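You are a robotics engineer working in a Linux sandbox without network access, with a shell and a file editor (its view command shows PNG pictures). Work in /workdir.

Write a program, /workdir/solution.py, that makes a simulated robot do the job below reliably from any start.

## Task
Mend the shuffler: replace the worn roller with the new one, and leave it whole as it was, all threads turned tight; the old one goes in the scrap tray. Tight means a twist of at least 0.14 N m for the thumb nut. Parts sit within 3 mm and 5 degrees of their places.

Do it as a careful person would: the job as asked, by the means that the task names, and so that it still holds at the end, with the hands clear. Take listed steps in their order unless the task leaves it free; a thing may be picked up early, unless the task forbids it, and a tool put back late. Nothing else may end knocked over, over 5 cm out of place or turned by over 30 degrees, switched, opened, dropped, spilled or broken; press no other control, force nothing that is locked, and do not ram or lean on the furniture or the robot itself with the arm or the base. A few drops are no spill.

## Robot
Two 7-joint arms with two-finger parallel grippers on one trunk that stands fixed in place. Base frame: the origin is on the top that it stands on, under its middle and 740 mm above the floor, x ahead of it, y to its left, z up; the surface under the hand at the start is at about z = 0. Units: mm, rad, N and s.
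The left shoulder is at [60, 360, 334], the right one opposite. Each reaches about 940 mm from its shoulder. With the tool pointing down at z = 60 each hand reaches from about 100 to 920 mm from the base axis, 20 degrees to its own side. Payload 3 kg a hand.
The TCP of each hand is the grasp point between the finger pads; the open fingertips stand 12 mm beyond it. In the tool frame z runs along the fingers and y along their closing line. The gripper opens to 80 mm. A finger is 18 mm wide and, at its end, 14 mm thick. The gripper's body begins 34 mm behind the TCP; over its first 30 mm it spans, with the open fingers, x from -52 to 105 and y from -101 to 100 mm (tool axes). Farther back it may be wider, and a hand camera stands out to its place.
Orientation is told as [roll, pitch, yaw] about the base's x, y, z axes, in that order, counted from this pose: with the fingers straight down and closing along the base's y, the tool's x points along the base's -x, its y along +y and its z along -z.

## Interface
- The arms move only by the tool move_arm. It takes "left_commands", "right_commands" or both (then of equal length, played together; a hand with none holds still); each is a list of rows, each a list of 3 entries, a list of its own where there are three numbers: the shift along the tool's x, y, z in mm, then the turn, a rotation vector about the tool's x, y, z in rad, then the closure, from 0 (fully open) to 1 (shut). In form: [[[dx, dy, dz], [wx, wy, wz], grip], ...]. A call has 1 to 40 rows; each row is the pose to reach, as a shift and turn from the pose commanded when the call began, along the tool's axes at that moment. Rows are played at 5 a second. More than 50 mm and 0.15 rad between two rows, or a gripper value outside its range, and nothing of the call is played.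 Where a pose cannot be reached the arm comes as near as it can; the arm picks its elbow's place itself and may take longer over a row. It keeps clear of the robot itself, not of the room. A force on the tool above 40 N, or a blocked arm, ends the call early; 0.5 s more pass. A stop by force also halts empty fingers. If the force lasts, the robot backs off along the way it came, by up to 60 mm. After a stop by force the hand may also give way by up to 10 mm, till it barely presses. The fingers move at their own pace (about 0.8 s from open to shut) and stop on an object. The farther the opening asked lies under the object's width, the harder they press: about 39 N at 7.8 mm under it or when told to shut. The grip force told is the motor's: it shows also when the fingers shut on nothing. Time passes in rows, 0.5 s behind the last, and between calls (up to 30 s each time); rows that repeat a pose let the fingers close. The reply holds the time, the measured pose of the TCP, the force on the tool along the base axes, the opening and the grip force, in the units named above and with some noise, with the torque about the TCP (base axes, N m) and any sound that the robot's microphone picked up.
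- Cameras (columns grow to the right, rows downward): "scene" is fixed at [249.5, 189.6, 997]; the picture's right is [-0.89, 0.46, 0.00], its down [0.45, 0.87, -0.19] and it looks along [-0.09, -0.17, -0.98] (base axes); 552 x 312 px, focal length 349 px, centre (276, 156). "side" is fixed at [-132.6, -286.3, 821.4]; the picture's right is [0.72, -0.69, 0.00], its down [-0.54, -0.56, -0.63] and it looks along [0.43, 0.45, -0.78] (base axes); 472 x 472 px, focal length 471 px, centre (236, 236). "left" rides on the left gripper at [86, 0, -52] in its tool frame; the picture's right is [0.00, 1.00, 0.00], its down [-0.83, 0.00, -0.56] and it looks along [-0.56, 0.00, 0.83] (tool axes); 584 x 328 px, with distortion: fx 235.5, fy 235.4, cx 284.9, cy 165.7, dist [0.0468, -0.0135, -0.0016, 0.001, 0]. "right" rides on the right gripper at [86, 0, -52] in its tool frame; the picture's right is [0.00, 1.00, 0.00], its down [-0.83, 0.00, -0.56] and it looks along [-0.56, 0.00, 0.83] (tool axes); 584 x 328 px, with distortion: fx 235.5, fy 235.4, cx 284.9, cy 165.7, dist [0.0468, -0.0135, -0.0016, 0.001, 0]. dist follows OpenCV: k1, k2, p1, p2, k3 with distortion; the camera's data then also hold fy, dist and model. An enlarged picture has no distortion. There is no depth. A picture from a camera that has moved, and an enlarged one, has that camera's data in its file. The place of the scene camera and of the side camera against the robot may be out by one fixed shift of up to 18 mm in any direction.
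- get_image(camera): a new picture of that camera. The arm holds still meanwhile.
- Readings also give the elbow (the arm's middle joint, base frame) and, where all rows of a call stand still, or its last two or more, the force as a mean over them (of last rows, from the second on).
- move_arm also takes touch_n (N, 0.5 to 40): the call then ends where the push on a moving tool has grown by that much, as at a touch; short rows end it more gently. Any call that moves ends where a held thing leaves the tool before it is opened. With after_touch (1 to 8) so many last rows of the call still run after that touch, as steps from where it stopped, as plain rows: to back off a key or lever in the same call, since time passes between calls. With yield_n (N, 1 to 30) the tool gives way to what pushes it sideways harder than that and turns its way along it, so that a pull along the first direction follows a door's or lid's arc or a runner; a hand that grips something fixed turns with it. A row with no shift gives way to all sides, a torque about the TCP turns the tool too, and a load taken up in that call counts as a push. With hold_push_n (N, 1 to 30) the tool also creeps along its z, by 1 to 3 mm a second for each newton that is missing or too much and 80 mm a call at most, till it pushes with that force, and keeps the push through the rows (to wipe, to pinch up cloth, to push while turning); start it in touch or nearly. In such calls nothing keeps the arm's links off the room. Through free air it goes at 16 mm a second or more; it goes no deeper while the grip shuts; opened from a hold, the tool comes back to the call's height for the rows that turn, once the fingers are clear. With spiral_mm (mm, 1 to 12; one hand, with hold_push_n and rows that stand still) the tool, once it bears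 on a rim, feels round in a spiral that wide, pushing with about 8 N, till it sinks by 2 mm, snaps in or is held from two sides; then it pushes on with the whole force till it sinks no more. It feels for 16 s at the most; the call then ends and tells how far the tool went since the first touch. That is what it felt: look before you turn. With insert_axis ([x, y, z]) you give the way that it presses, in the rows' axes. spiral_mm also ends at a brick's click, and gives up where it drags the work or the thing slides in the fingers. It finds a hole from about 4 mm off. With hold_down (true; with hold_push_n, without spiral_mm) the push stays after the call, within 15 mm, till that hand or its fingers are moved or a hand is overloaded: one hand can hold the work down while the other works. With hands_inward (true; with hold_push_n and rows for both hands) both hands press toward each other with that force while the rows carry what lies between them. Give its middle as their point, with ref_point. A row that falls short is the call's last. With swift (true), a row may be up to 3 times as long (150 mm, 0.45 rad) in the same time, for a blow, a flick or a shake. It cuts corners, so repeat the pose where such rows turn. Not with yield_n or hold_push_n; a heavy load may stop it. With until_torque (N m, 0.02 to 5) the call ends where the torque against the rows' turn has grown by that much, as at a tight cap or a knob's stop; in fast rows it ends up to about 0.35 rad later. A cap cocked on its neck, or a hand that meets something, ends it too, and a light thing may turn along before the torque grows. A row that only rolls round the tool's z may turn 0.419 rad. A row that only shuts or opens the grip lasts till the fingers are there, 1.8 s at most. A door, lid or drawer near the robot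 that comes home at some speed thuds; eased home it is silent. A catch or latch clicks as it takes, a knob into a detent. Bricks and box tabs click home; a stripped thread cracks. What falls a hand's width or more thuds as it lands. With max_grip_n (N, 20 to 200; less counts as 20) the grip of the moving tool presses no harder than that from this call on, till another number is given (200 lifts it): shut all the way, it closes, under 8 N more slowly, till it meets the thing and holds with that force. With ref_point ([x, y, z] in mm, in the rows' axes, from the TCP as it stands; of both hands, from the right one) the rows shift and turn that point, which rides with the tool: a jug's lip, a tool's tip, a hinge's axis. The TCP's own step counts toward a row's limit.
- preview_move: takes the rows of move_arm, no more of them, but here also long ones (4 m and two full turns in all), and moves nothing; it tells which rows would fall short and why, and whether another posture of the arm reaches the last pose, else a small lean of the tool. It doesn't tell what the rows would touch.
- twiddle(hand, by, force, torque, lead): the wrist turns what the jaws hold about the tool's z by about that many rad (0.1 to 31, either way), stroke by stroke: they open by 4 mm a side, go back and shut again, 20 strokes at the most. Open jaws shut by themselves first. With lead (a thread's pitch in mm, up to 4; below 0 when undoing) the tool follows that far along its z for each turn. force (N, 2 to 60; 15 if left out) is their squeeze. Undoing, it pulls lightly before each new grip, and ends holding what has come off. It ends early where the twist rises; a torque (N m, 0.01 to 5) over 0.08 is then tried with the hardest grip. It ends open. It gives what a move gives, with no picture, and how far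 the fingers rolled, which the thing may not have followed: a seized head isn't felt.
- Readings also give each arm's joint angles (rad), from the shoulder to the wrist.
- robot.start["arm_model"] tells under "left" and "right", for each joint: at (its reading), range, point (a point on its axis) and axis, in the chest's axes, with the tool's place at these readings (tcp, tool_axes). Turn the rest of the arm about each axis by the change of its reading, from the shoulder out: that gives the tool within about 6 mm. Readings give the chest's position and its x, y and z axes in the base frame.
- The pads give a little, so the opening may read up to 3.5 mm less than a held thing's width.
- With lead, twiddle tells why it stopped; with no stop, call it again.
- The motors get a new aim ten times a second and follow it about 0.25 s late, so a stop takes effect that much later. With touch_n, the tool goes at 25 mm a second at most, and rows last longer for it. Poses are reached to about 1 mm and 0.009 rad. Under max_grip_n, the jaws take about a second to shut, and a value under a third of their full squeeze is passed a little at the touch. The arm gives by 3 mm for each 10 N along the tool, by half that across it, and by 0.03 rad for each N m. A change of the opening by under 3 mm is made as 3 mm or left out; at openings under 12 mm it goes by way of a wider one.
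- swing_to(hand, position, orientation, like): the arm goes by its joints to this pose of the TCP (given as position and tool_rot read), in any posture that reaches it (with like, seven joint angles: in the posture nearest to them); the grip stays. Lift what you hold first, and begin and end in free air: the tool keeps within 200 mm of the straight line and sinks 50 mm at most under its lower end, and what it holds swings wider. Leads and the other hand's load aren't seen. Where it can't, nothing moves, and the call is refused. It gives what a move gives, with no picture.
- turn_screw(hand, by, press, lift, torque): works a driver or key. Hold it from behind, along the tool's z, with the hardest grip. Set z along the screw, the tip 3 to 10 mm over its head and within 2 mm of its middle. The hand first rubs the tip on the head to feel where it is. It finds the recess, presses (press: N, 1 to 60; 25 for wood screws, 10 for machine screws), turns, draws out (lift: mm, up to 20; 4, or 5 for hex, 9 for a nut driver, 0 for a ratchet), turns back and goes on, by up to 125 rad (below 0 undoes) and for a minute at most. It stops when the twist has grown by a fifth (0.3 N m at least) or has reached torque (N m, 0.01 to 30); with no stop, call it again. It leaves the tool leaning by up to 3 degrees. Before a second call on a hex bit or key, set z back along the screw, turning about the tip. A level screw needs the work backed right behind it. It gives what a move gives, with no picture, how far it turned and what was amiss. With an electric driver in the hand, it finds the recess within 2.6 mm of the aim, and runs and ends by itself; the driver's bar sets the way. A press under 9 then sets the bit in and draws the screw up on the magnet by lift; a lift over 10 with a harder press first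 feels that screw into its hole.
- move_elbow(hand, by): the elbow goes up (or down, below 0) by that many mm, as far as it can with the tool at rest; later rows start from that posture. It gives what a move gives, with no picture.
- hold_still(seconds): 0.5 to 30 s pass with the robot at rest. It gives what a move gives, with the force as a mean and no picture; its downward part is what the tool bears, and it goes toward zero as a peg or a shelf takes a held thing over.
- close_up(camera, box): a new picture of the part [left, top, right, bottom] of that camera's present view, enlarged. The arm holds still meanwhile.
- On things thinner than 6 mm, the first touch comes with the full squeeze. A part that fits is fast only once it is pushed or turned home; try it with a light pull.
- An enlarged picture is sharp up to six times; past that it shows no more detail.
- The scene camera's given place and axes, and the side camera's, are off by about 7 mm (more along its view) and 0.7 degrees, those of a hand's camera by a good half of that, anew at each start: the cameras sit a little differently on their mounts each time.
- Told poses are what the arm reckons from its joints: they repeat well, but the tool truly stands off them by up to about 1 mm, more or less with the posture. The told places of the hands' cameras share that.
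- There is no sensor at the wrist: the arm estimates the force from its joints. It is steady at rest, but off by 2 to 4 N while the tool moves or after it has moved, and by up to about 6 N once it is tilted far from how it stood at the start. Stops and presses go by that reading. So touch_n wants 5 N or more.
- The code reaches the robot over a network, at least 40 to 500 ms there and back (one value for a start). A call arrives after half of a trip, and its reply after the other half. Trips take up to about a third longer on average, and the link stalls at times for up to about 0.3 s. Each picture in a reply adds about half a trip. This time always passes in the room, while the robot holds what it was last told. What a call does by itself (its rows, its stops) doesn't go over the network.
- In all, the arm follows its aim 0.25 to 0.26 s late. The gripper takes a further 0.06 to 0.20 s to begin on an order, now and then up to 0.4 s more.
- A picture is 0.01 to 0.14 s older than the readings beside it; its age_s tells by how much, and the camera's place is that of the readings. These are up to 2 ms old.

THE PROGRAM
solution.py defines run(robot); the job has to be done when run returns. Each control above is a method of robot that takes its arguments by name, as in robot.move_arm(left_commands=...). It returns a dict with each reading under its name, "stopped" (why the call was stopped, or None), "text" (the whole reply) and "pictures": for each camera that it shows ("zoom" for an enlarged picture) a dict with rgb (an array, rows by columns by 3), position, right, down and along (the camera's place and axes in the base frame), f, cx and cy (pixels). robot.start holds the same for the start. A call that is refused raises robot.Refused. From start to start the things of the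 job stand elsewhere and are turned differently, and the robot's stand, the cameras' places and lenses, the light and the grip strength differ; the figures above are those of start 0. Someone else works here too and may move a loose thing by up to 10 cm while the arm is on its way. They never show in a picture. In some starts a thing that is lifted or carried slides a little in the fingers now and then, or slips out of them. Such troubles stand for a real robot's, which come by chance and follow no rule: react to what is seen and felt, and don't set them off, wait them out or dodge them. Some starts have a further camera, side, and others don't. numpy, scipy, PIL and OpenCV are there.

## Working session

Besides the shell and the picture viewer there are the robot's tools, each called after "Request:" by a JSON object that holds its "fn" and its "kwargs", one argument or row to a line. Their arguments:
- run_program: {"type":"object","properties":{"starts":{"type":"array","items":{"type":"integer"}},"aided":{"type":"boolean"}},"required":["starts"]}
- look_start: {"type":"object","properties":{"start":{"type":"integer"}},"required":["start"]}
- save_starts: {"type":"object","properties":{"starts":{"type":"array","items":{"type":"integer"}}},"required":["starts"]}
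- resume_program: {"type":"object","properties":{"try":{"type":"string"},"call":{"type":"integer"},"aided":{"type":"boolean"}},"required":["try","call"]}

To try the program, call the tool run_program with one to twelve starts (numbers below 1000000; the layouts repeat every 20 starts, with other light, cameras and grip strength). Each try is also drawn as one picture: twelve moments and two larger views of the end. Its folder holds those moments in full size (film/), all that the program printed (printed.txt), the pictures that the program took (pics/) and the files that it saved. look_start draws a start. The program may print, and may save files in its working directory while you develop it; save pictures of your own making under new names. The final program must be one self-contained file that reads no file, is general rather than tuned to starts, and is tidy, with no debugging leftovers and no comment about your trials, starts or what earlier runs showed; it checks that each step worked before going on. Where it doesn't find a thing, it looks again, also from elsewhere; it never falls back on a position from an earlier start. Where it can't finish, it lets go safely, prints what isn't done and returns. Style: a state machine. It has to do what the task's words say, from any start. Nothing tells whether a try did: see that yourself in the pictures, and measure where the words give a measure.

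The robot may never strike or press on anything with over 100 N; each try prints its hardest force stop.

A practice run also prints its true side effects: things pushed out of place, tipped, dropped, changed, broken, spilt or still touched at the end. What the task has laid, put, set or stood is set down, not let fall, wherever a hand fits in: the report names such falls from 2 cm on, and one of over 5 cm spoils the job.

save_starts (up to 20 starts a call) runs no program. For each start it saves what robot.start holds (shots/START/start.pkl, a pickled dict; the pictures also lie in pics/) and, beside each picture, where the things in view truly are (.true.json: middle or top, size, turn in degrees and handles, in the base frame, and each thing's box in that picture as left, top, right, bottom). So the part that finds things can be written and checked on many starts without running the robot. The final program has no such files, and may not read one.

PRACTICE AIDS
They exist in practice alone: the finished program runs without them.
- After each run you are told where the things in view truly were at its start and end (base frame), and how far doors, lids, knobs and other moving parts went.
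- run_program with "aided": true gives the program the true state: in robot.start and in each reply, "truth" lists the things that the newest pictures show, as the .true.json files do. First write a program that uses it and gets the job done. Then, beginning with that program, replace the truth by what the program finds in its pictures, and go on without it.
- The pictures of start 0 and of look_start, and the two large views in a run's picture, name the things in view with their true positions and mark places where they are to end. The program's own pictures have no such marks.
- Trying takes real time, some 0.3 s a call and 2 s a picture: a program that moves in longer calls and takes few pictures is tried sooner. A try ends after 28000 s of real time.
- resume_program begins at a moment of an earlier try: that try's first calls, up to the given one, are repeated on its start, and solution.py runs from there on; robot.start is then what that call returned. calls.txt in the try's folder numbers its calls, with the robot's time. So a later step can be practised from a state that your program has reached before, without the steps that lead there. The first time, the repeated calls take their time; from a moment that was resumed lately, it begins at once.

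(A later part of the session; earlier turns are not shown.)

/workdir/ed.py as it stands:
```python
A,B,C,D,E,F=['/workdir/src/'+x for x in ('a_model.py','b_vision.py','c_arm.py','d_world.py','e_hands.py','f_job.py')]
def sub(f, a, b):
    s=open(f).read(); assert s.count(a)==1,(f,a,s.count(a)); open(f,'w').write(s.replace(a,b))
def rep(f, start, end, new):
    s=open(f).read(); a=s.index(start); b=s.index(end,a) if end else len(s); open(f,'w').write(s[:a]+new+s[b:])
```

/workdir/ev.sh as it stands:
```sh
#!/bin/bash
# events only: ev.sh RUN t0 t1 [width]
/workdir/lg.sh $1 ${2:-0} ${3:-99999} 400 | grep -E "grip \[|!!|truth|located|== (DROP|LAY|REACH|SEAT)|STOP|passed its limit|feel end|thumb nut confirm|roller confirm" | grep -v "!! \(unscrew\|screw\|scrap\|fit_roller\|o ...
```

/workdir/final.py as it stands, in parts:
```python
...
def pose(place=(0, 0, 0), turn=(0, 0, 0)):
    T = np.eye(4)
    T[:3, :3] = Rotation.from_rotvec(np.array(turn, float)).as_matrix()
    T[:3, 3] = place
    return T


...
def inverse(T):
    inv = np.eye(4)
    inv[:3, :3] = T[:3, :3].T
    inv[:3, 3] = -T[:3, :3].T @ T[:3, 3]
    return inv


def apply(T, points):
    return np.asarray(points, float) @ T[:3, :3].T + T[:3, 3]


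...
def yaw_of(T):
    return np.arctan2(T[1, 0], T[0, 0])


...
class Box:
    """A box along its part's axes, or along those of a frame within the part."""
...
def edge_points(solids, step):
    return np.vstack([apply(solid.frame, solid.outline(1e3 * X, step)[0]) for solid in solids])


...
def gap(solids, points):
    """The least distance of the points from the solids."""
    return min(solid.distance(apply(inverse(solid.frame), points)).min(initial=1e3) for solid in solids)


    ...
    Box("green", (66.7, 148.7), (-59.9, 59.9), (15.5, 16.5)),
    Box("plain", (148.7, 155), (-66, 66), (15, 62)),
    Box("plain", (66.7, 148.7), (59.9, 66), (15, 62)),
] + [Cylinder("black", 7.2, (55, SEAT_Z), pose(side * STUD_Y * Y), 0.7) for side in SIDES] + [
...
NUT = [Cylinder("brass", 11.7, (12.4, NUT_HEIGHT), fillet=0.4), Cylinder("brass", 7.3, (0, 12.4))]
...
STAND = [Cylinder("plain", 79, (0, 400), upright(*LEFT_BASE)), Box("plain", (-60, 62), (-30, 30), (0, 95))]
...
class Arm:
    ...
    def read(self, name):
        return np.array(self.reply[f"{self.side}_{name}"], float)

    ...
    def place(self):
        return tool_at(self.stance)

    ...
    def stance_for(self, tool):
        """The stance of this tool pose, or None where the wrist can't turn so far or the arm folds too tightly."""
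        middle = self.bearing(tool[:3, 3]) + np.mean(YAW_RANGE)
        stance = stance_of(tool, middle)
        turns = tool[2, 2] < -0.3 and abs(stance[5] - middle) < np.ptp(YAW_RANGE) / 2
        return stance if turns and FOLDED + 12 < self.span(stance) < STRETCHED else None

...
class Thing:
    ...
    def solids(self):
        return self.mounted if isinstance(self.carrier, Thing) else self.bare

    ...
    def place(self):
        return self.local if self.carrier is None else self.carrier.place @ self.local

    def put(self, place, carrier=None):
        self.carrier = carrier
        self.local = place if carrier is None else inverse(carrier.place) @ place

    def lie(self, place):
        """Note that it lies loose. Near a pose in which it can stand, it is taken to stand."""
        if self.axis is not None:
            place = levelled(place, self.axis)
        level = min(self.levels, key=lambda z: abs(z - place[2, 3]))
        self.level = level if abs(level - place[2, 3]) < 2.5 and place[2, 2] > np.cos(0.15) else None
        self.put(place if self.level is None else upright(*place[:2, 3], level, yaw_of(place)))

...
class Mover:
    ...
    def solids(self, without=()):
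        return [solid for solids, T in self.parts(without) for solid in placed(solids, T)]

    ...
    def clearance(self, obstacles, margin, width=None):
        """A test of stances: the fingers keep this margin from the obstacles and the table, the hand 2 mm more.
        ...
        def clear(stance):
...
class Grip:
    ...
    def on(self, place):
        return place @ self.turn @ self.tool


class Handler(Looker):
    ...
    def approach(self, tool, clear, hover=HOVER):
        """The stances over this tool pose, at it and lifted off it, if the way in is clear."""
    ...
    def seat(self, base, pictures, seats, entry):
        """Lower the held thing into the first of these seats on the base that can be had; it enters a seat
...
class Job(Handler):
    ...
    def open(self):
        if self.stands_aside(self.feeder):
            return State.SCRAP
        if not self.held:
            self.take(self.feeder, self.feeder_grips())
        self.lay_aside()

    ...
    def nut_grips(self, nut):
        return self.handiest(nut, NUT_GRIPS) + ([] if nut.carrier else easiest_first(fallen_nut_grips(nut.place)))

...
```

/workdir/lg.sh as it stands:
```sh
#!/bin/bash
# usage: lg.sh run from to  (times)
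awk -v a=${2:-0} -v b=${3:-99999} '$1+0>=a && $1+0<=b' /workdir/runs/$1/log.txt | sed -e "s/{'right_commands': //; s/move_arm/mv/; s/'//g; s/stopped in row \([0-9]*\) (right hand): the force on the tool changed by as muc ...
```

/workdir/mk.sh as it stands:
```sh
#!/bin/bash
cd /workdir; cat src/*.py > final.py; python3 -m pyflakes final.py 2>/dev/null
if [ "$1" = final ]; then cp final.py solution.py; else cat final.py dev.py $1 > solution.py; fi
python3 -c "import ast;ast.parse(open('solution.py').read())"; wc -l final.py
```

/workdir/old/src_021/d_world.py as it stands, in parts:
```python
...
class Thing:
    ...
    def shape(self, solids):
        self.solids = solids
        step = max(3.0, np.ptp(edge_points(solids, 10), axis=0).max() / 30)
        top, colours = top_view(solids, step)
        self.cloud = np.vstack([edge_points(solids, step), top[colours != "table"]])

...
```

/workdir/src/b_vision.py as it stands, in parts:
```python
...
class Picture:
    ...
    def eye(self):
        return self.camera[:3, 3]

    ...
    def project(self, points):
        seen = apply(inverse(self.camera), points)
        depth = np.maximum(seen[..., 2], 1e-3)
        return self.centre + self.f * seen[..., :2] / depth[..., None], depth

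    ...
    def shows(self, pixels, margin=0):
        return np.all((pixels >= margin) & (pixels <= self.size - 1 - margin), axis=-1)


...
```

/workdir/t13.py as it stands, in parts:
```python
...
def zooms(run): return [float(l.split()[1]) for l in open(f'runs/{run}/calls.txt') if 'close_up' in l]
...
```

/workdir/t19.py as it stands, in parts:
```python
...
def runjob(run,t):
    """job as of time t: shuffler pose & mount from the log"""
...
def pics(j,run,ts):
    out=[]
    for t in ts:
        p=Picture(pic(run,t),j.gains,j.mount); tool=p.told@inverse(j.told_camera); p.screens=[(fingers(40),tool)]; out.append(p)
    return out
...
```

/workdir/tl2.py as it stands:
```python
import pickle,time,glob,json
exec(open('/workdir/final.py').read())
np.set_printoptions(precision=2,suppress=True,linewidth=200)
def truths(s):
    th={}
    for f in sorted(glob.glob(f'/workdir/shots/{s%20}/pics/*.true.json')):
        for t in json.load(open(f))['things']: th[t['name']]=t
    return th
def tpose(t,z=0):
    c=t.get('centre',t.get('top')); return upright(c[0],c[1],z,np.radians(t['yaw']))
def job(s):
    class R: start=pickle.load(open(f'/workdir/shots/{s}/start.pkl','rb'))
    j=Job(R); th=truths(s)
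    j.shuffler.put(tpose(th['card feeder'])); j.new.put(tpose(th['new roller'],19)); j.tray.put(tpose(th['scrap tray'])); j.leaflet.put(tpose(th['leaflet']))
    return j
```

View /workdir/v/a.png

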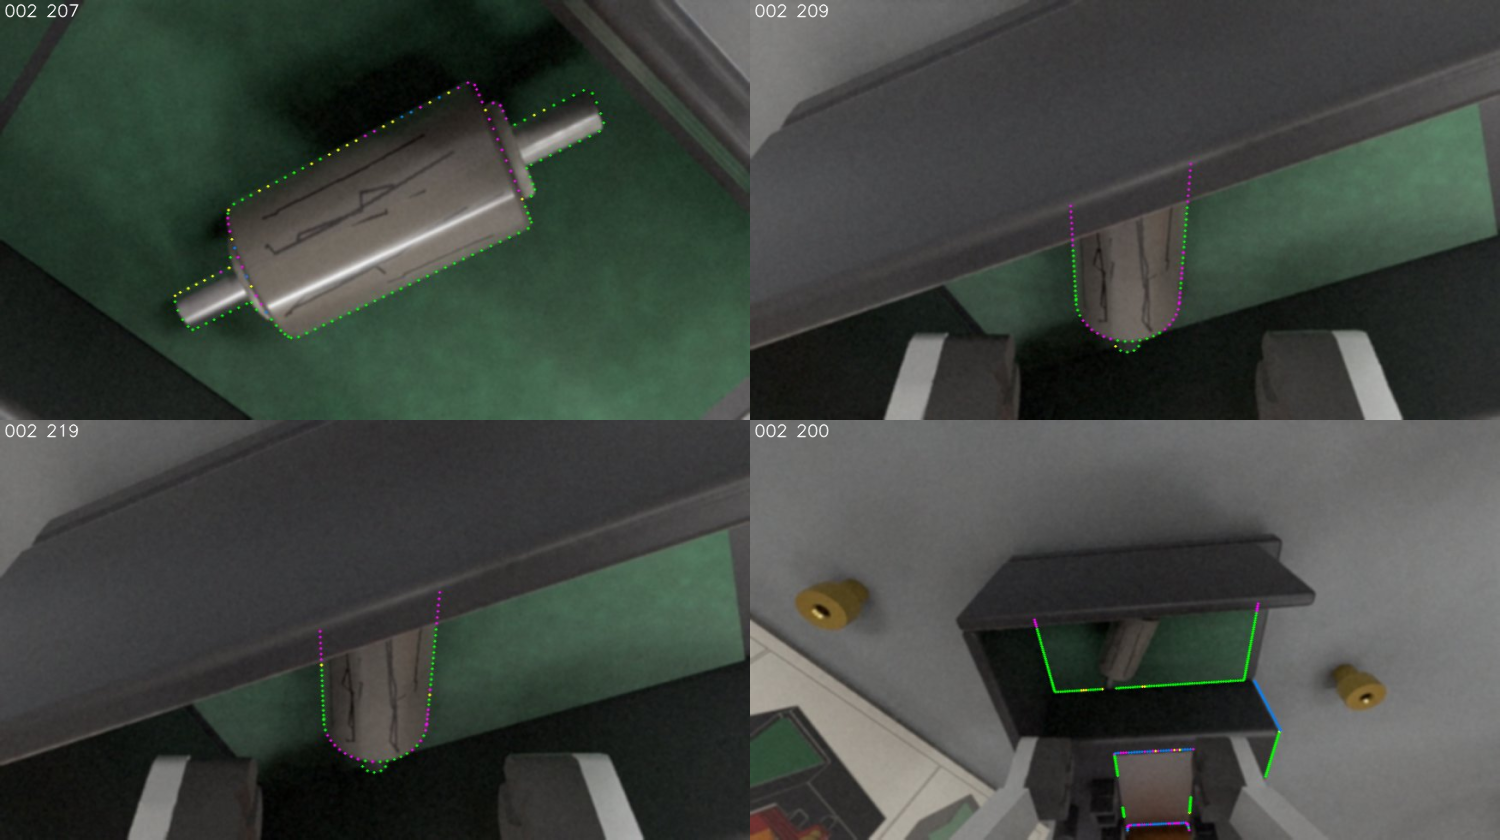

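```bash
cd /workdir && ./lg.sh 024_start100002 1000 1135 200 | grep -E "shuffler" | head; cat t13.py | head -30
```

```text
 1025.4 fit190 shuffler confirm pics 1 share 0.70 [ 405.4 94.4 0.1 -0. 0. -113.9] d [ 0.41 -0.04 0.13 -0.04 0.02 -0.09] 0.1s
 1025.4 fit191 shuffler confirm pics 1 share 0.70 [ 405.5 94.4 0.1 -0. 0. -113.9] d [ 0.43 -0.02 0.13 -0.03 0.02 -0.11] 0.1s
 1025.4 fit192 shuffler confirm pics 1 share 0.71 [ 405.5 94.4 0.1 -0. 0. -113.9] d [ 0.41 -0.03 0.12 -0.03 0.02 -0.1 ] 0.1s
 1060.4 fit200 shuffler confirm pics 1 share 0.70 [ 405.6 94.4 0. -0. 0. -113.9] d [ 0.01 0.15 0.05 -0.03 0.01 -0.03] 0.1s
 1060.4 fit201 shuffler confirm pics 1 share 0.70 [ 405.6 94.4 0. -0. 0. -113.9] d [-0.01 0.15 0.03 -0.04 0.01 -0.02] 0.1s
 1060.4 fit202 shuffler confirm pics 1 share 0.70 [ 405.6 94.4 0. -0. 0. -113.9] d [-0.01 0.15 0.03 -0.03 0.01 -0.02] 0.1s
 1095.4 fit210 shuffler confirm pics 1 share 0.83 [ 405.4 94.9 -0.1 -0.1 0. -113.8] d [-0.38 -0.38 -0.13 -0.08 0.01 0.09] 0.1s
 1095.4 fit211 shuffler confirm pics 1 share 0.83 [ 405.4 94.9 -0.1 -0.1 0. -113.8] d [-0.38 -0.38 -0.14 -0.08 0.01 0.09] 0.1s
 1095.4 fit212 shuffler confirm pics 1 share 0.84 [ 405.4 94.9 -0.1 -0.1 0. -113.8] d [-0.38 -0.37 -0.14 -0.08 0.01 0.08] 0.1s
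exec(open('tl2.py').read())
import re
def zooms(run): return [float(l.split()[1]) for l in open(f'runs/{run}/calls.txt') if 'close_up' in l]
def pic(run,t,g=None):
    z=zooms(run); fs=sorted(glob.glob(f'runs/{run}/pics/*zoom*.png'),key=lambda f:int(f.split('/')[-1].split('_')[0])); k=int(np.argmin(np.abs(np.array(z)-t)))
    d=json.load(open(fs[k][:-4]+'.json')); d['rgb']=cv2.imread(fs[k])[...,::-1].copy(); return d
def gains(run): return pickle.load(open(sorted(glob.glob(f'runs/{run}/*.pkl'))[0],'rb'))['gains']
SET=[('016_start1',738.8),('016_start1',745.1),('016_start1',758.8),('016_start1',779),('016_start100000',842),('016_start100000',848),('016_start100000',856),('016_start4',624),('016_start7',585),('016_start4',12)]
if __name__=='__main__':
    ims=[]
    for run,t in SET:
        p=Picture(pic(run,t),gains(run))
        a=(np.clip(p.rgb,0,1)*255).astype('u1')[...,::-1]
        v=p.hsv[...,2]; b=cv2.applyColorMap((np.clip(v/.7,0,1)*255).astype('u1'),cv2.COLORMAP_JET)
        c=cv2.cvtColor((p.tint('drab')*255).astype('u1'),cv2.COLOR_GRAY2BGR)
        ims.append(cv2.resize(np.hstack([a,b,c]),(990,200)))
    cv2.imwrite('v/a.png',np.vstack([np.hstack(ims[i:i+2]) for i in range(0,10,2)]))
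```

```bash
cd /workdir && cat > t33.py <<'E'
exec(open('t19.py').read().split("if __name__")[0])
run='024_start100002'; j=runjob(run,1100)
def wire(p,solids,T,sc=2):
    im=cv2.resize((np.clip(p.rgb,0,1)**.55*255).astype('u1')[...,::-1],None,fx=sc,fy=sc,interpolation=cv2.INTER_CUBIC).copy()
    for a in p.project(apply(T,edge_points(solids,3)))[0]:
        if abs(a).max()<3000: cv2.circle(im,tuple(int(x) for x in np.round(((a+.5)*sc-.5)*8)),8,(0,255,0),-1,cv2.LINE_AA,3)
    return im
H=float(sys.argv[1])
W=[Box("plain", (66.7, 157), (-68, 68), (0, 15.5)),Box("plain", (148.7, 155), (-66, 66), (15, H)),Box("plain", (66.7, 148.7), (59.9, 66), (15, H))]
ims=[wire(p,W,j.shuffler.place) for p in pics(j,run,(1060,1095,1131,1025))]
ims=[cv2.resize(i,(900,int(900*i.shape[0]/i.shape[1]))) for i in ims]; h=max(i.shape[0] for i in ims); ims=[cv2.copyMakeBorder(i,0,h-i.shape[0],0,0,0) for i in ims]
cv2.imwrite('v/a.png',np.vstack([np.hstack(ims[:2]),np.hstack(ims[2:])]))
E
./mk.sh; sed -i '1i import sys' t33.py; python3 t33.py 62
```

```text
1805 final.py
```

View /workdir/v/a.png

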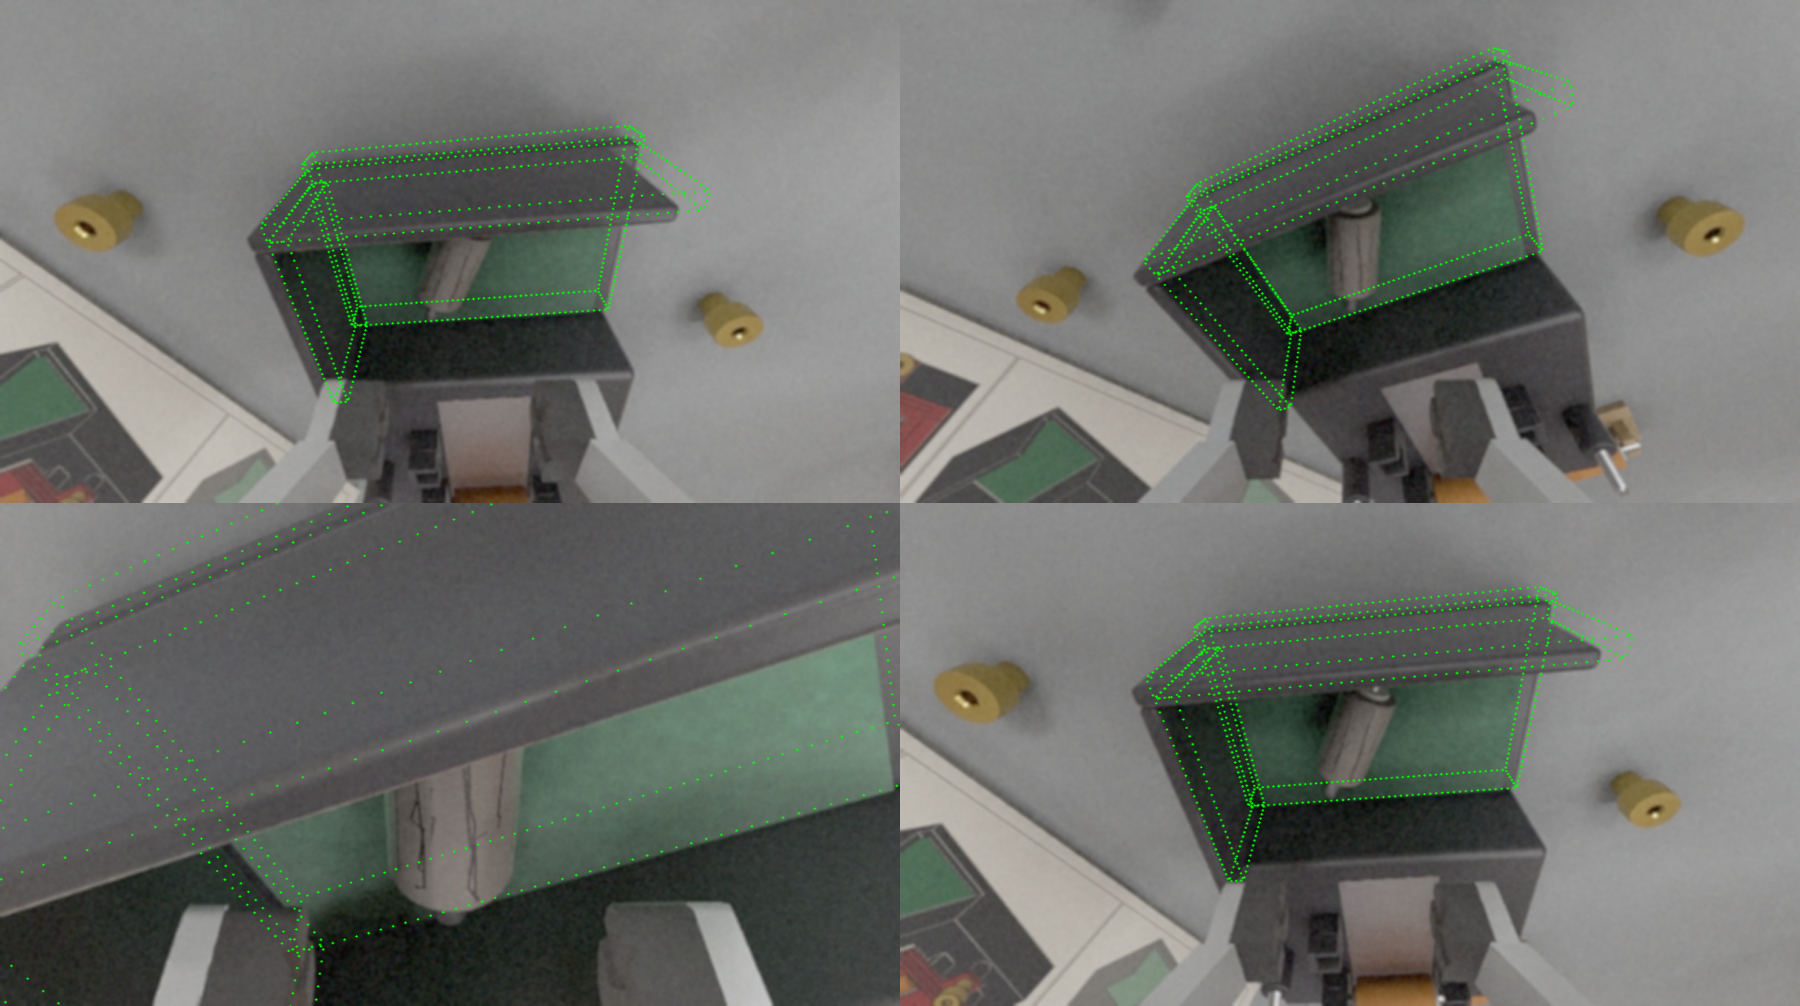

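```bash
cd /workdir && ./lg.sh 024_start100002 0 120 120 | grep -E "calibrate" | head -6; cat > t33.py <<'E'
import sys
exec(open('t19.py').read().split("if __name__")[0])
run='024_start100002'; j=runjob(run,1100)
def wire(p,solids,T,sc=3):
    im=cv2.resize((np.clip(p.rgb,0,1)**.5*255).astype('u1')[...,::-1],None,fx=sc,fy=sc,interpolation=cv2.INTER_CUBIC).copy()
    px=p.project(apply(T,edge_points(solids,3)))[0]
    for a in px:
        if abs(a).max()<3000: cv2.circle(im,tuple(int(x) for x in np.round(((a+.5)*sc-.5)*8)),10,(0,255,0),-1,cv2.LINE_AA,3)
    lo=np.clip((px.min(0)-15)*sc,0,None).astype(int); hi=((px.max(0)+15)*sc).astype(int)
    return im[lo[1]:hi[1],lo[0]:hi[0]]
def show(W,ts):
    ims=[wire(p,W,j.shuffler.place) for p in pics(j,run,ts)]
    ims=[cv2.resize(i,None,fx=min(900/i.shape[1],520/i.shape[0]),fy=min(900/i.shape[1],520/i.shape[0])) for i in ims if i.size]; ims=[cv2.copyMakeBorder(i,0,520-i.shape[0],0,900-i.shape[1],0) for i in ims]
    while len(ims)<4: ims.append(ims[0]*0)
    cv2.imwrite('v/a.png',np.vstack([np.hstack(ims[:2]),np.hstack(ims[2:4])]))
if __name__=='__main__':
    # all wide pictures that show the whole bin, with the direction of view in the shuffler's frame
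    z=zooms(run); S=j.shuffler.place
    for t in z:
        p=pics(j,run,[t])[0]; c=apply(S,[(155,66,62),(155,-66,62),(70,66,62),(155,-66,0)]); px,d=p.project(c)
        if p.shows(px).all() and t<900: print(t,apply(inverse(S),p.eye).round(),round(p.f/d.mean(),1))
E
python3 t33.py | head -50
```

```text
 30.3 fit002 ? calibrate pics 1 share 0.93 [ 405.4 98.4 2.6 -0. 0.1 -114.1] d [ 8.71 3.03 2.6 -0.02 0.1 1.32] 0.2s
 35.9 fit003 ? calibrate pics 1 share 0.88 [ 407.2 94.2 2.8 -0.2 0.1 -114.2] d [ 3.06 3.35 2.85 -0.16 0.06 -0.02] 0.2s
 47.1 fit004 ? calibrate pics 1 share 0.88 [ 412.4 96.6 2.4 0.1 -0.1 -114.1] d [-4.28 3.83 2.36 0.1 -0.09 0.09] 0.2s
 52.1 fit005 ? calibrate pics 1 share 0.91 [ 410.5 100.7 2.4 0.1 0.1 -114. ] d [-3. -3.49 2.41 0.15 0.07 0.03] 0.2s
 52.1 fit006 ? calibrate pics 4 share 0.90 [ 408.4 97.2 -0.1 -0. 0. -114.5] d [ 4.09 -0.47 -0.11 -0.02 0.02 -0.42] mount
13.1 [228.  10. 479.] 0.5
14.4 [228.  10. 479.] 0.5
18.7 [ 10. -86. 478.] 0.6
279.3 [ -65. -119.  184.] 1.0
518.1 [-81.  24. 184.] 1.1
647.4 [227.   8. 174.] 1.5
662.2 [136. -76. 170.] 2.0
672.7 [ 51.  14. 170.] 1.6
678.0 [140.  99. 168.] 1.8
723.9 [190. -21. 159.] 1.9
768.4 [198. -25. 160.] 1.8
813.5 [195.  -7. 160.] 1.9
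857.5 [183. -35. 160.] 1.9
```

```bash
cd /workdir && cat > t34.py <<'E'
exec(open('t33.py').read().split("if __name__")[0])
from scipy.optimize import minimize
ts=(647.4,662.2,672.7,678.0,723.9,1060,1095,518.1)
P=[];S=[]
for t in ts:
    jj=runjob(run,max(t,724)); P.append(pics(jj,run,[t])[0]); S.append(jj.shuffler.place)
def model(xi,xo,y0,y1,H,ys,Hs,xf): return [Box("plain", (xi,xo), (y0,y1), (15, H)),Box("plain", (66.7, xi), (ys,y1), (15, Hs)),Box("plain",(66.7,xf),(-66,66),(0,15.5))]
if __name__=='__main__':
    v=[float(a) for a in sys.argv[1:9]]
    j.shuffler.put(S[0]); show(model(*v),ts[1:5])
E
python3 t34.py 147 152 -64 66 66 61 62 153
```

```text
Traceback (most recent call last):
  File "/workdir/t34.py", line 1, in <module>
    exec(open('t33.py').read().split("if __name__")[0])
    ~~~~^^^^^^^^^^^^^^^^^^^^^^^^^^^^^^^^^^^^^^^^^^^^^^^
  File "<string>", line 2
    exec(open('t19.py').read().split("
                                     ^
SyntaxError: unterminated string literal (detected at line 2)
```

View /workdir/v/a.png

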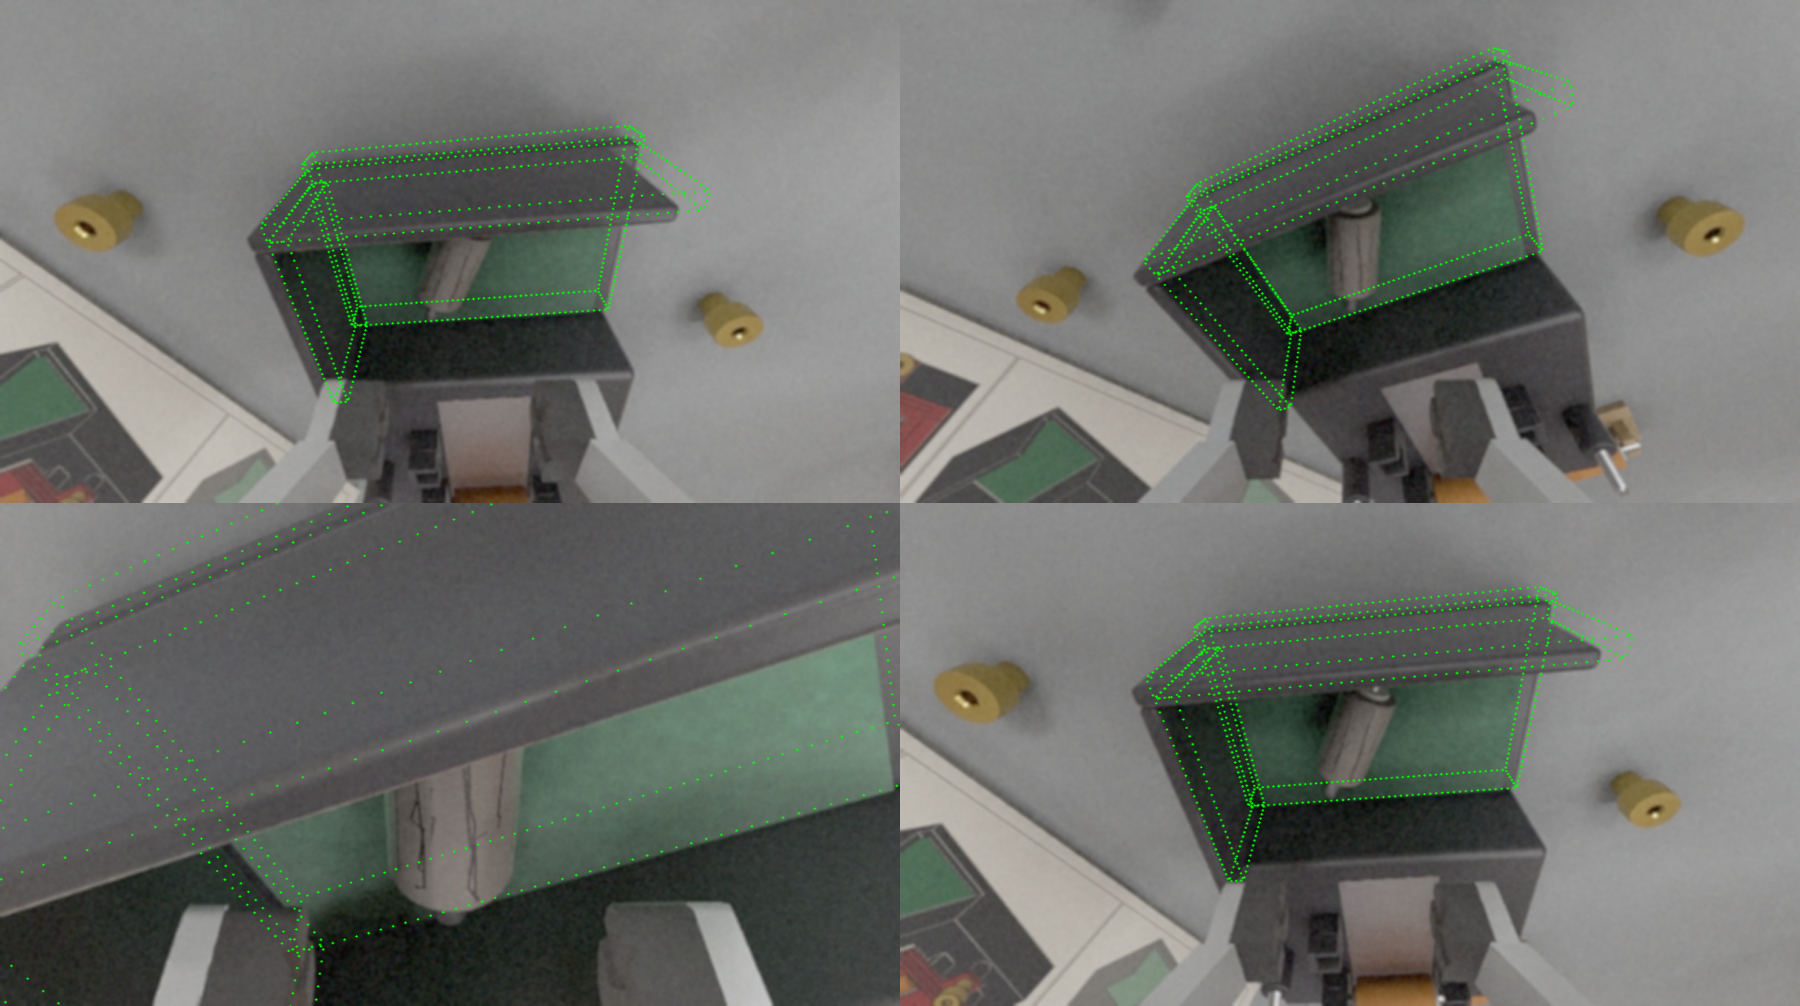

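```bash
cd /workdir && sed -i '1s/.*/exec(open("t33.py").read().split("\\nif __name__")[0])/' t34.py && python3 t34.py 147 152 -64 66 66 61 62 153
```

```text
(no output)
```

View /workdir/v/a.png

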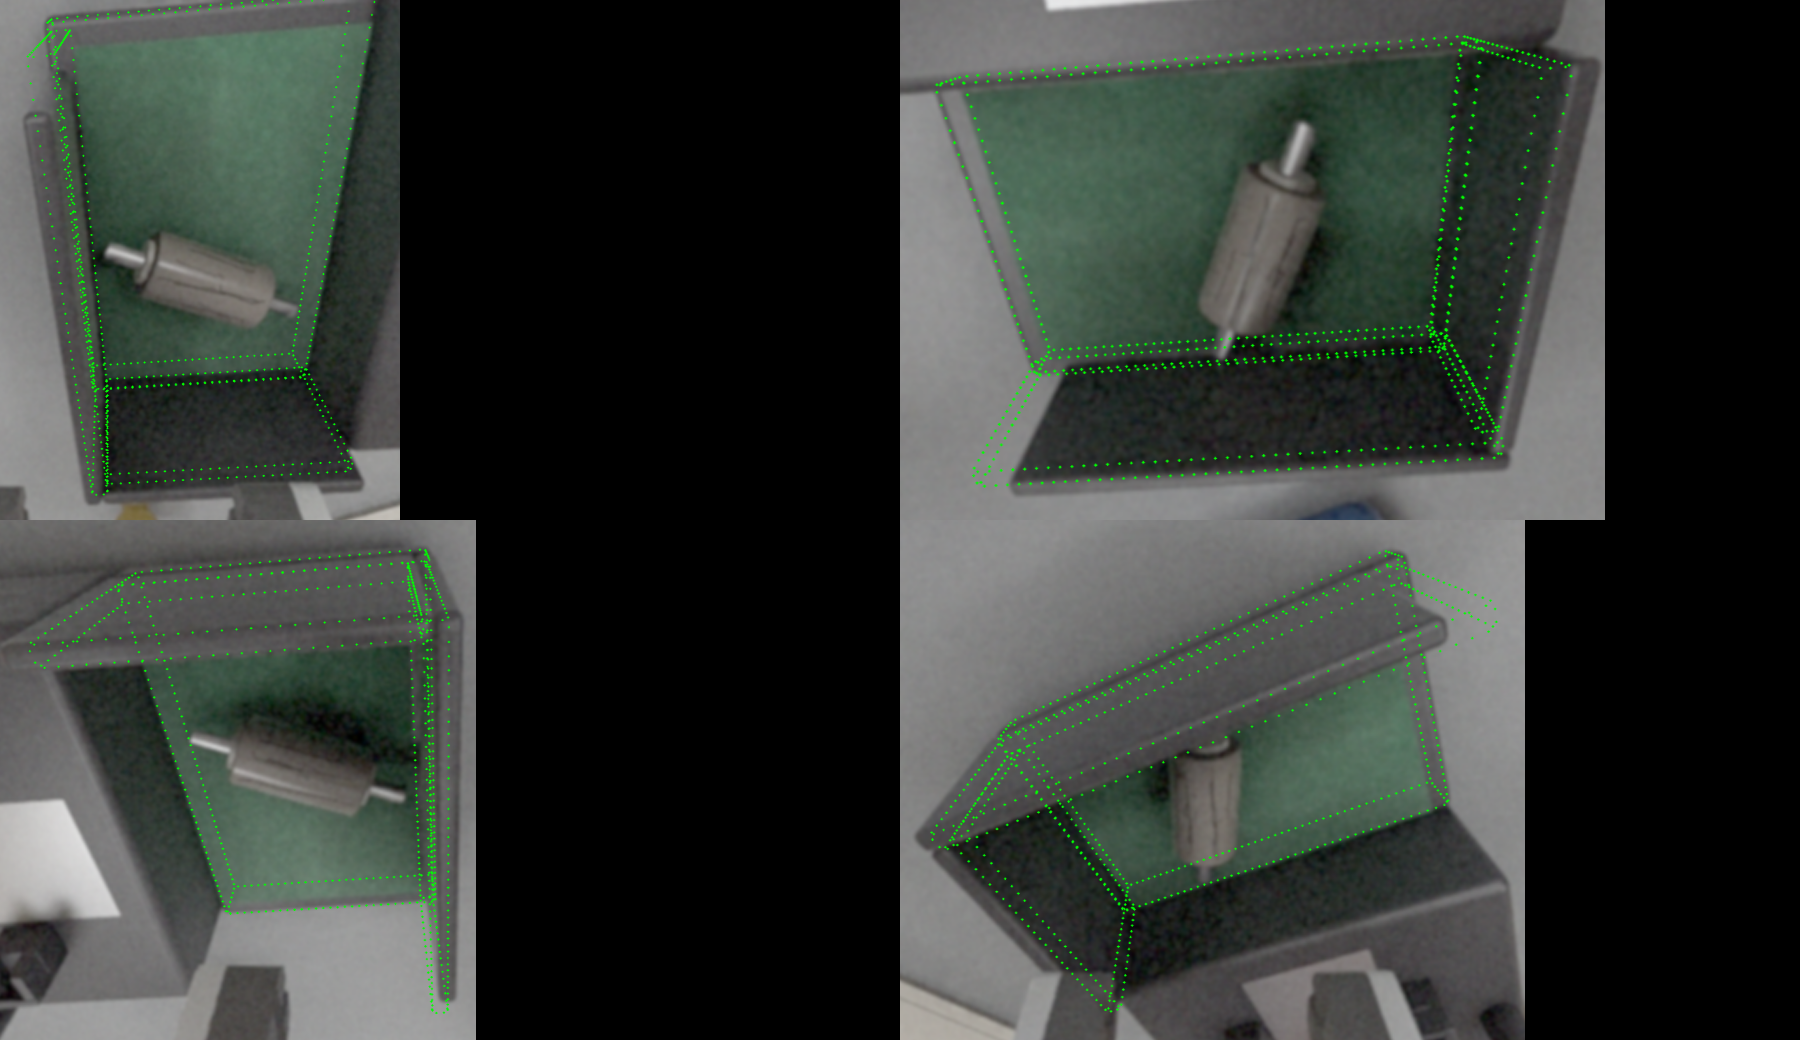

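```bash
cd /workdir && python3 t34.py 148.7 152.7 -52 66 69 62 69 153
```

```text
(no output)
```

View /workdir/v/a.png

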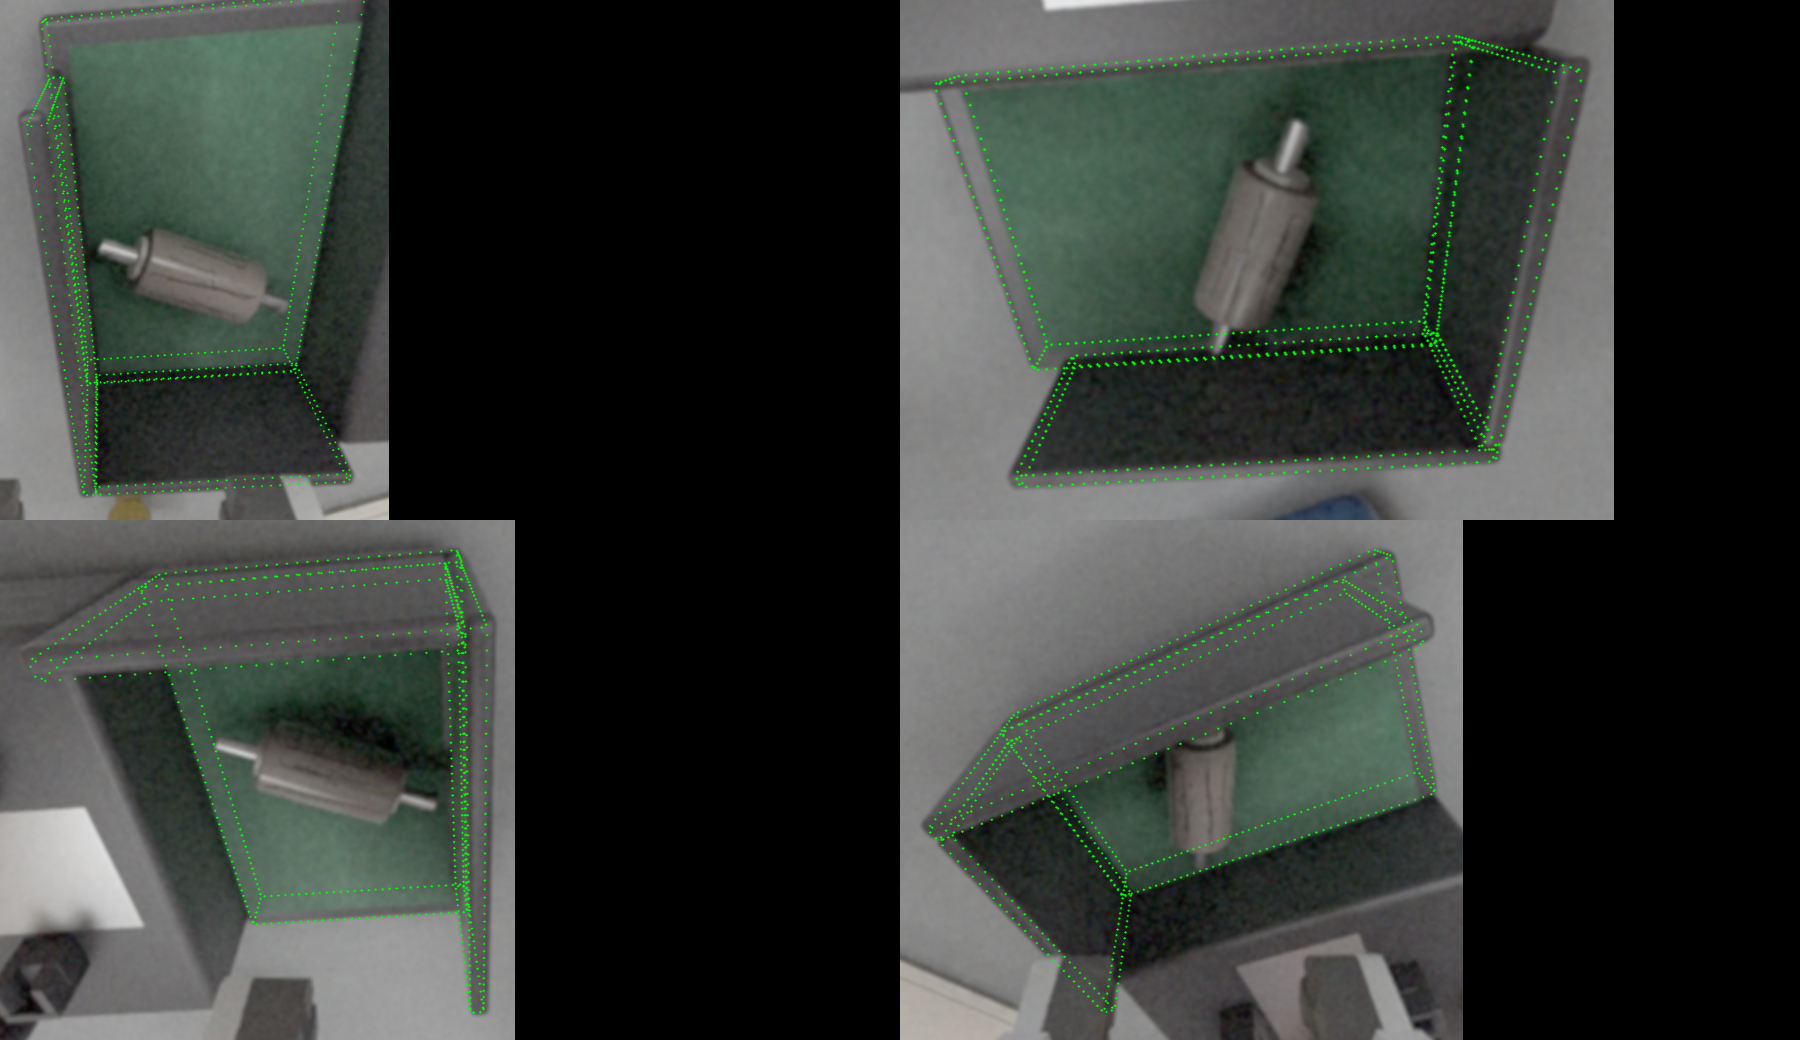

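```bash
cd /workdir && python3 - <<'E'
from ed import *
sub(A,'''    Box("plain", (66.7, 157), (-68, 68), (0, 15.5)),''','''    Box("plain", (66.7, 153), (-66.5, 66.5), (0, 15.5)),''')
sub(A,'''    Box("plain", (148.7, 155), (-66, 66), (15, 62)),
    Box("plain", (66.7, 148.7), (59.9, 66), (15, 62)),''','''    Box("plain", (148.7, 153), (-52.5, 66.5), (15, 70)),
    Box("plain", (66.7, 148.7), (61.5, 66.5), (15, 70)),''')
E
./mk.sh; ./ev.sh 024_start100008 0 99999 | grep -v confirm | head -60; cat tl2.py
```

```text
1805 final.py
 11.9 truth card feeder [164, 97, 90] -80/0; new roller [354, 311, 19] -125/11; thumb nut [107, 88, 91] -80/0; thumb nut [221, 108, 91] -80/0; worn roller [169, 73, 69] -
 17.2 truth roller rest [354, 312, 11] -125/0; leaflet [616, 146, 133] -95/0
 54.5 == REACH_ROUND thumb nut
 73.8 feel end err [ 0.14 -0.15 0.35 -0. -0. 0. ]
 75.4 feel end err [-0.36 0.55 -0.35 0. 0. -0.01]
 75.4 grip [ 0. 0. 23.8 0. 0. -150. ] 38 [0. 0. 0.]
 147.7 keys [stopped, text, t, chest position, chest axes, fingers rolled, strokes, truth, pictures]
 268.5 #56 twiddle {hand: right, by: -31, lead: -1.0, force: 35} -> [102.8, 80.0, 114.2] [0.004, 0.0, -0.646] F [0.2, -0.7, -0.3] w 20.8 34.5 q56 [-1.1, 0.8] >> fingers r
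 272.7 truth card feeder [159, 92, 90] -77/0; thumb nut [103, 80, 125] 98/0; thumb nut [216, 106, 91] -77/0; worn roller [165, 69, 69] -77/11
 272.7 == LAY
 280.9 !! lay Retry(the thumb nut slipped out of the fingers)
 284.5 truth thumb nut [300, 155, 10] -12/74
 311.7 located thumb nut [305.1 164.9 6.2 74.8 -0. -26.6] None centre [300. 154.7 9.3] tilt 74
 311.7 == REACH_ROUND thumb nut
 337.6 feel end err [ 0.04 0.46 -0.01 0.01 0. -0. ]
 339.2 feel end err [ 0.32 0.21 -0.41 -0.01 0. -0. ]
 339.2 grip [ 0. 7.8 19.8 0. 86.2 90. ] 38 [-0. -0. 0.]
 342.9 == LAY
 344.5 truth thumb nut [300, 155, 32] -12/74
 347.1 !! lay Retry(the thumb nut slipped out of the fingers)
 350.7 truth thumb nut [260, 95, 10] 100/74
 391.0 located thumb nut [269.6 99.9 6.5 75.2 -0. -64.2] None centre [259.3 94.8 9.5] tilt 75
 391.0 == REACH_ROUND thumb nut
 403.5 !! reach_round NoWay(there is no clear way there)
 410.6 == REACH_ROUND thumb nut
 420.4 !! reach_round NoWay(there is no clear way there)
 427.5 == REACH_ROUND thumb nut
 438.4 !! reach_round NoWay(there is no clear way there)
 445.6 == REACH_ROUND thumb nut
 456.9 !! reach_round NoWay(there is no clear way there)
 464.1 == REACH_ROUND thumb nut
 476.9 !! reach_round NoWay(there is no clear way there)
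 483.6 == REACH_ROUND thumb nut
 496.4 !! reach_round NoWay(there is no clear way there)
 503.4 == REACH_ROUND thumb nut
 514.0 !! reach_round NoWay(there is no clear way there)
 521.0 == REACH_ROUND thumb nut
 539.3 !! reach_round NoWay(there is no clear way there)
 546.3 == REACH_ROUND thumb nut
 561.0 !! reach_round NoWay(there is no clear way there)
 568.2 == REACH_ROUND thumb nut
 579.8 !! reach_round NoWay(there is no clear way there)
 586.9 == REACH_ROUND thumb nut
 598.6 !! reach_round NoWay(there is no clear way there)
 605.7 == REACH_ROUND thumb nut
 616.9 !! reach_round NoWay(there is no clear way there)
 624.1 == REACH_ROUND thumb nut
 635.2 !! reach_round NoWay(there is no clear way there)
 642.5 == REACH_ROUND thumb nut
 653.5 !! reach_round NoWay(there is no clear way there)
import pickle,time,glob,json
exec(open('/workdir/final.py').read())
np.set_printoptions(precision=2,suppress=True,linewidth=200)
def truths(s):
    th={}
    for f in sorted(glob.glob(f'/workdir/shots/{s%20}/pics/*.true.json')):
        for t in json.load(open(f))['things']: th[t['name']]=t
    return th
def tpose(t,z=0):
    c=t.get('centre',t.get('top')); return upright(c[0],c[1],z,np.radians(t['yaw']))
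def job(s):
    class R: start=pickle.load(open(f'/workdir/shots/{s}/start.pkl','rb'))
    j=Job(R); th=truths(s)
    j.shuffler.put(tpose(th['card feeder'])); j.new.put(tpose(th['new roller'],19)); j.tray.put(tpose(th['scrap tray'])); j.leaflet.put(tpose(th['leaflet']))
    return j
```

```bash
cd /workdir && cat > t35.py <<'E'
import sys
exec(open('t19.py').read().split("if __name__")[0])
def lying(x,y,floor,heading):
    T=pose(turn=heading*Z)@pose(turn=np.radians(74.5)*X); c=apply(T,edge_points(NUT,2)); T[:3,3]=-apply(T,12*Z)*(1,1,0)+(x,y,floor-c[:,2].min()); return T
def feasible(j,thing,grips,most=1):
    obstacles=j.obstacles([thing]); clear=functools.cache(lambda w:j.clearance(obstacles,1,w)); out=[]
    for g in grips:
        if j.approach(g.on(thing.place),lambda at:clear(g.opening)(at) and clear(g.width)(at)):
            out.append(g)
            if len(out)>=most: break
    return out
if __name__=='__main__':
    run='024_start100008'; j=runjob(run,400); n=j.nuts[0]
    T=np.eye(4); T[:3,:3]=Rotation.from_euler('xyz',[75.2,0,-64.2],degrees=True).as_matrix(); T[:3,3]=269.6,99.9,6.5
    print([x.place[:3,3] for x in j.nuts]); n=j.nuts[int(np.argmin([x.place[0,3] for x in j.nuts]))]
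    n.lie(T); S=j.shuffler.place; print(apply(inverse(S),apply(T,12*Z)), (inverse(S)@T)[:3,2], 'tray',j.tray.place[:3,3],np.degrees(yaw_of(j.tray.place)))
    G=j.nut_grips(n); print(len(G)); t0=time.time()
    f=feasible(j,n,G,100); print(len(f),time.time()-t0,[j.arm.stance_for(g.on(n.place)).round(2) for g in f[:10]])
    for nm in ('tray','leaflet','shuffler','feeder'):
        th=getattr(j,nm); j.things.remove(th); print(nm,len(feasible(j,n,G,100))); j.things.append(th)
E
python3 t35.py
```

```text
[array([102.39,  80.45,  79.1 ]), array([215.41, 106.55,  79.1 ])]
[21.24 97.99  9.47] [ 0.21 -0.94  0.26] tray [392.  46.   0.] -45.00000000000001
8712
0 3.309945583343506 []
tray 26
leaflet 0
shuffler 3
feeder 4
```

```bash
cd /workdir && cat > t36.py <<'E'
exec(open("t35.py").read().split("\nif __name__")[0])
def cases(kind,count,seed=0):
    rng=np.random.default_rng(seed); out=[]
    while len(out)<count:
        s=int(rng.integers(20)); j=job(s); n=j.nuts[int(rng.integers(2))]; S=j.shuffler.place; side=np.sign(n.seat[1,3])
        if kind=='side': x,y,f=rng.uniform(-80,80),side*(67.6+rng.uniform(8,45)),0
        if kind=='bin': x,y,f=rng.uniform(75,140),rng.uniform(-55,55),16
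        T=S@lying(x,y,f,rng.uniform(0,6.28)); n.lie(T)
        pts=apply(T,n.cloud); pts=pts[pts[:,2]>f+1]
        if gap(j.solids([n])+STAND,pts)<0: continue
        out.append((s,j,n,(x,y)))
    return out
if __name__=='__main__':
    for kind in sys.argv[2:]:
        ok=0; C=cases(kind,int(sys.argv[1])); t0=time.time(); bad=[]
        for s,j,n,xy in C:
            f=feasible(j,n,j.nut_grips(n)); ok+=bool(f)
            if not f: bad.append((s,round(xy[0]),round(xy[1]),*(inverse(j.shuffler.place)@n.place)[:2,2].round(1).tolist()))
        print(kind,ok,len(C),round(time.time()-t0),bad)
E
(python3 t36.py 60 side & python3 t36.py 40 bin; wait)
```

```text
side 45 60 99 [(5, -19, 112, -0.1, -1.0), (7, 24, 101, 0.6, 0.7), (13, -29, 98, 0.8, 0.5), (8, 73, -94, 0.4, 0.9), (16, 0, 95, -0.9, -0.2), (15, 10, 86, 0.5, 0.8), (9, 20, 111, 0.7, 0.7), (12, -60, 108, 0.4, -0.9), (13, -31, 86, -0.7, -0.6), (12, -40, 81, -0.8, 0.5), (19, -4, 109, -1.0, -0.1), (5, -29, 102, 0.2, 0.9), (16, 16, 100, -0.5, -0.8), (8, -13, -96, 0.6, -0.7), (0, -12, 112, -0.2, -1.0)]
bin 12 40 211 [(12, 136, 35, 0.0, -1.0), (1, 110, -22, 0.5, 0.9), (7, 117, 21, 0.6, 0.7), (13, 96, 10, 0.8, 0.5), (0, 129, 32, 1.0, -0.1), (11, 88, -45, -0.5, 0.8), (17, 119, -33, -0.3, -0.9), (16, 107, 3, -0.9, -0.2), (1, 123, 23, -0.4, -0.9), (3, 122, 47, -0.2, -0.9), (4, 90, 33, -0.4, -0.9), (19, 110, -6, -0.4, -0.9), (17, 79, 38, 0.4, -0.9), (15, 91, 43, 1.0, -0.1), (2, 94, 9, -0.3, 0.9), (15, 111, -23, 0.5, 0.8), (1, 114, 38, 0.8, -0.6), (2, 117, -25, -0.9, 0.3), (12, 83, 40, 0.4, -0.9), (9, 103, -1, -0.1, -1.0), (13, 95, -25, -0.7, -0.6), (12, 108, -17, -0.0, -1.0), (14, 87, 42, -0.9, -0.4), (12, 91, -39, -0.8, 0.5), (0, 86, -11, -0.5, -0.8), (11, 113, -34, -0.2, 1.0), (19, 87, 19, 0.9, -0.3), (19, 106, 45, -1.0, -0.1)]
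```

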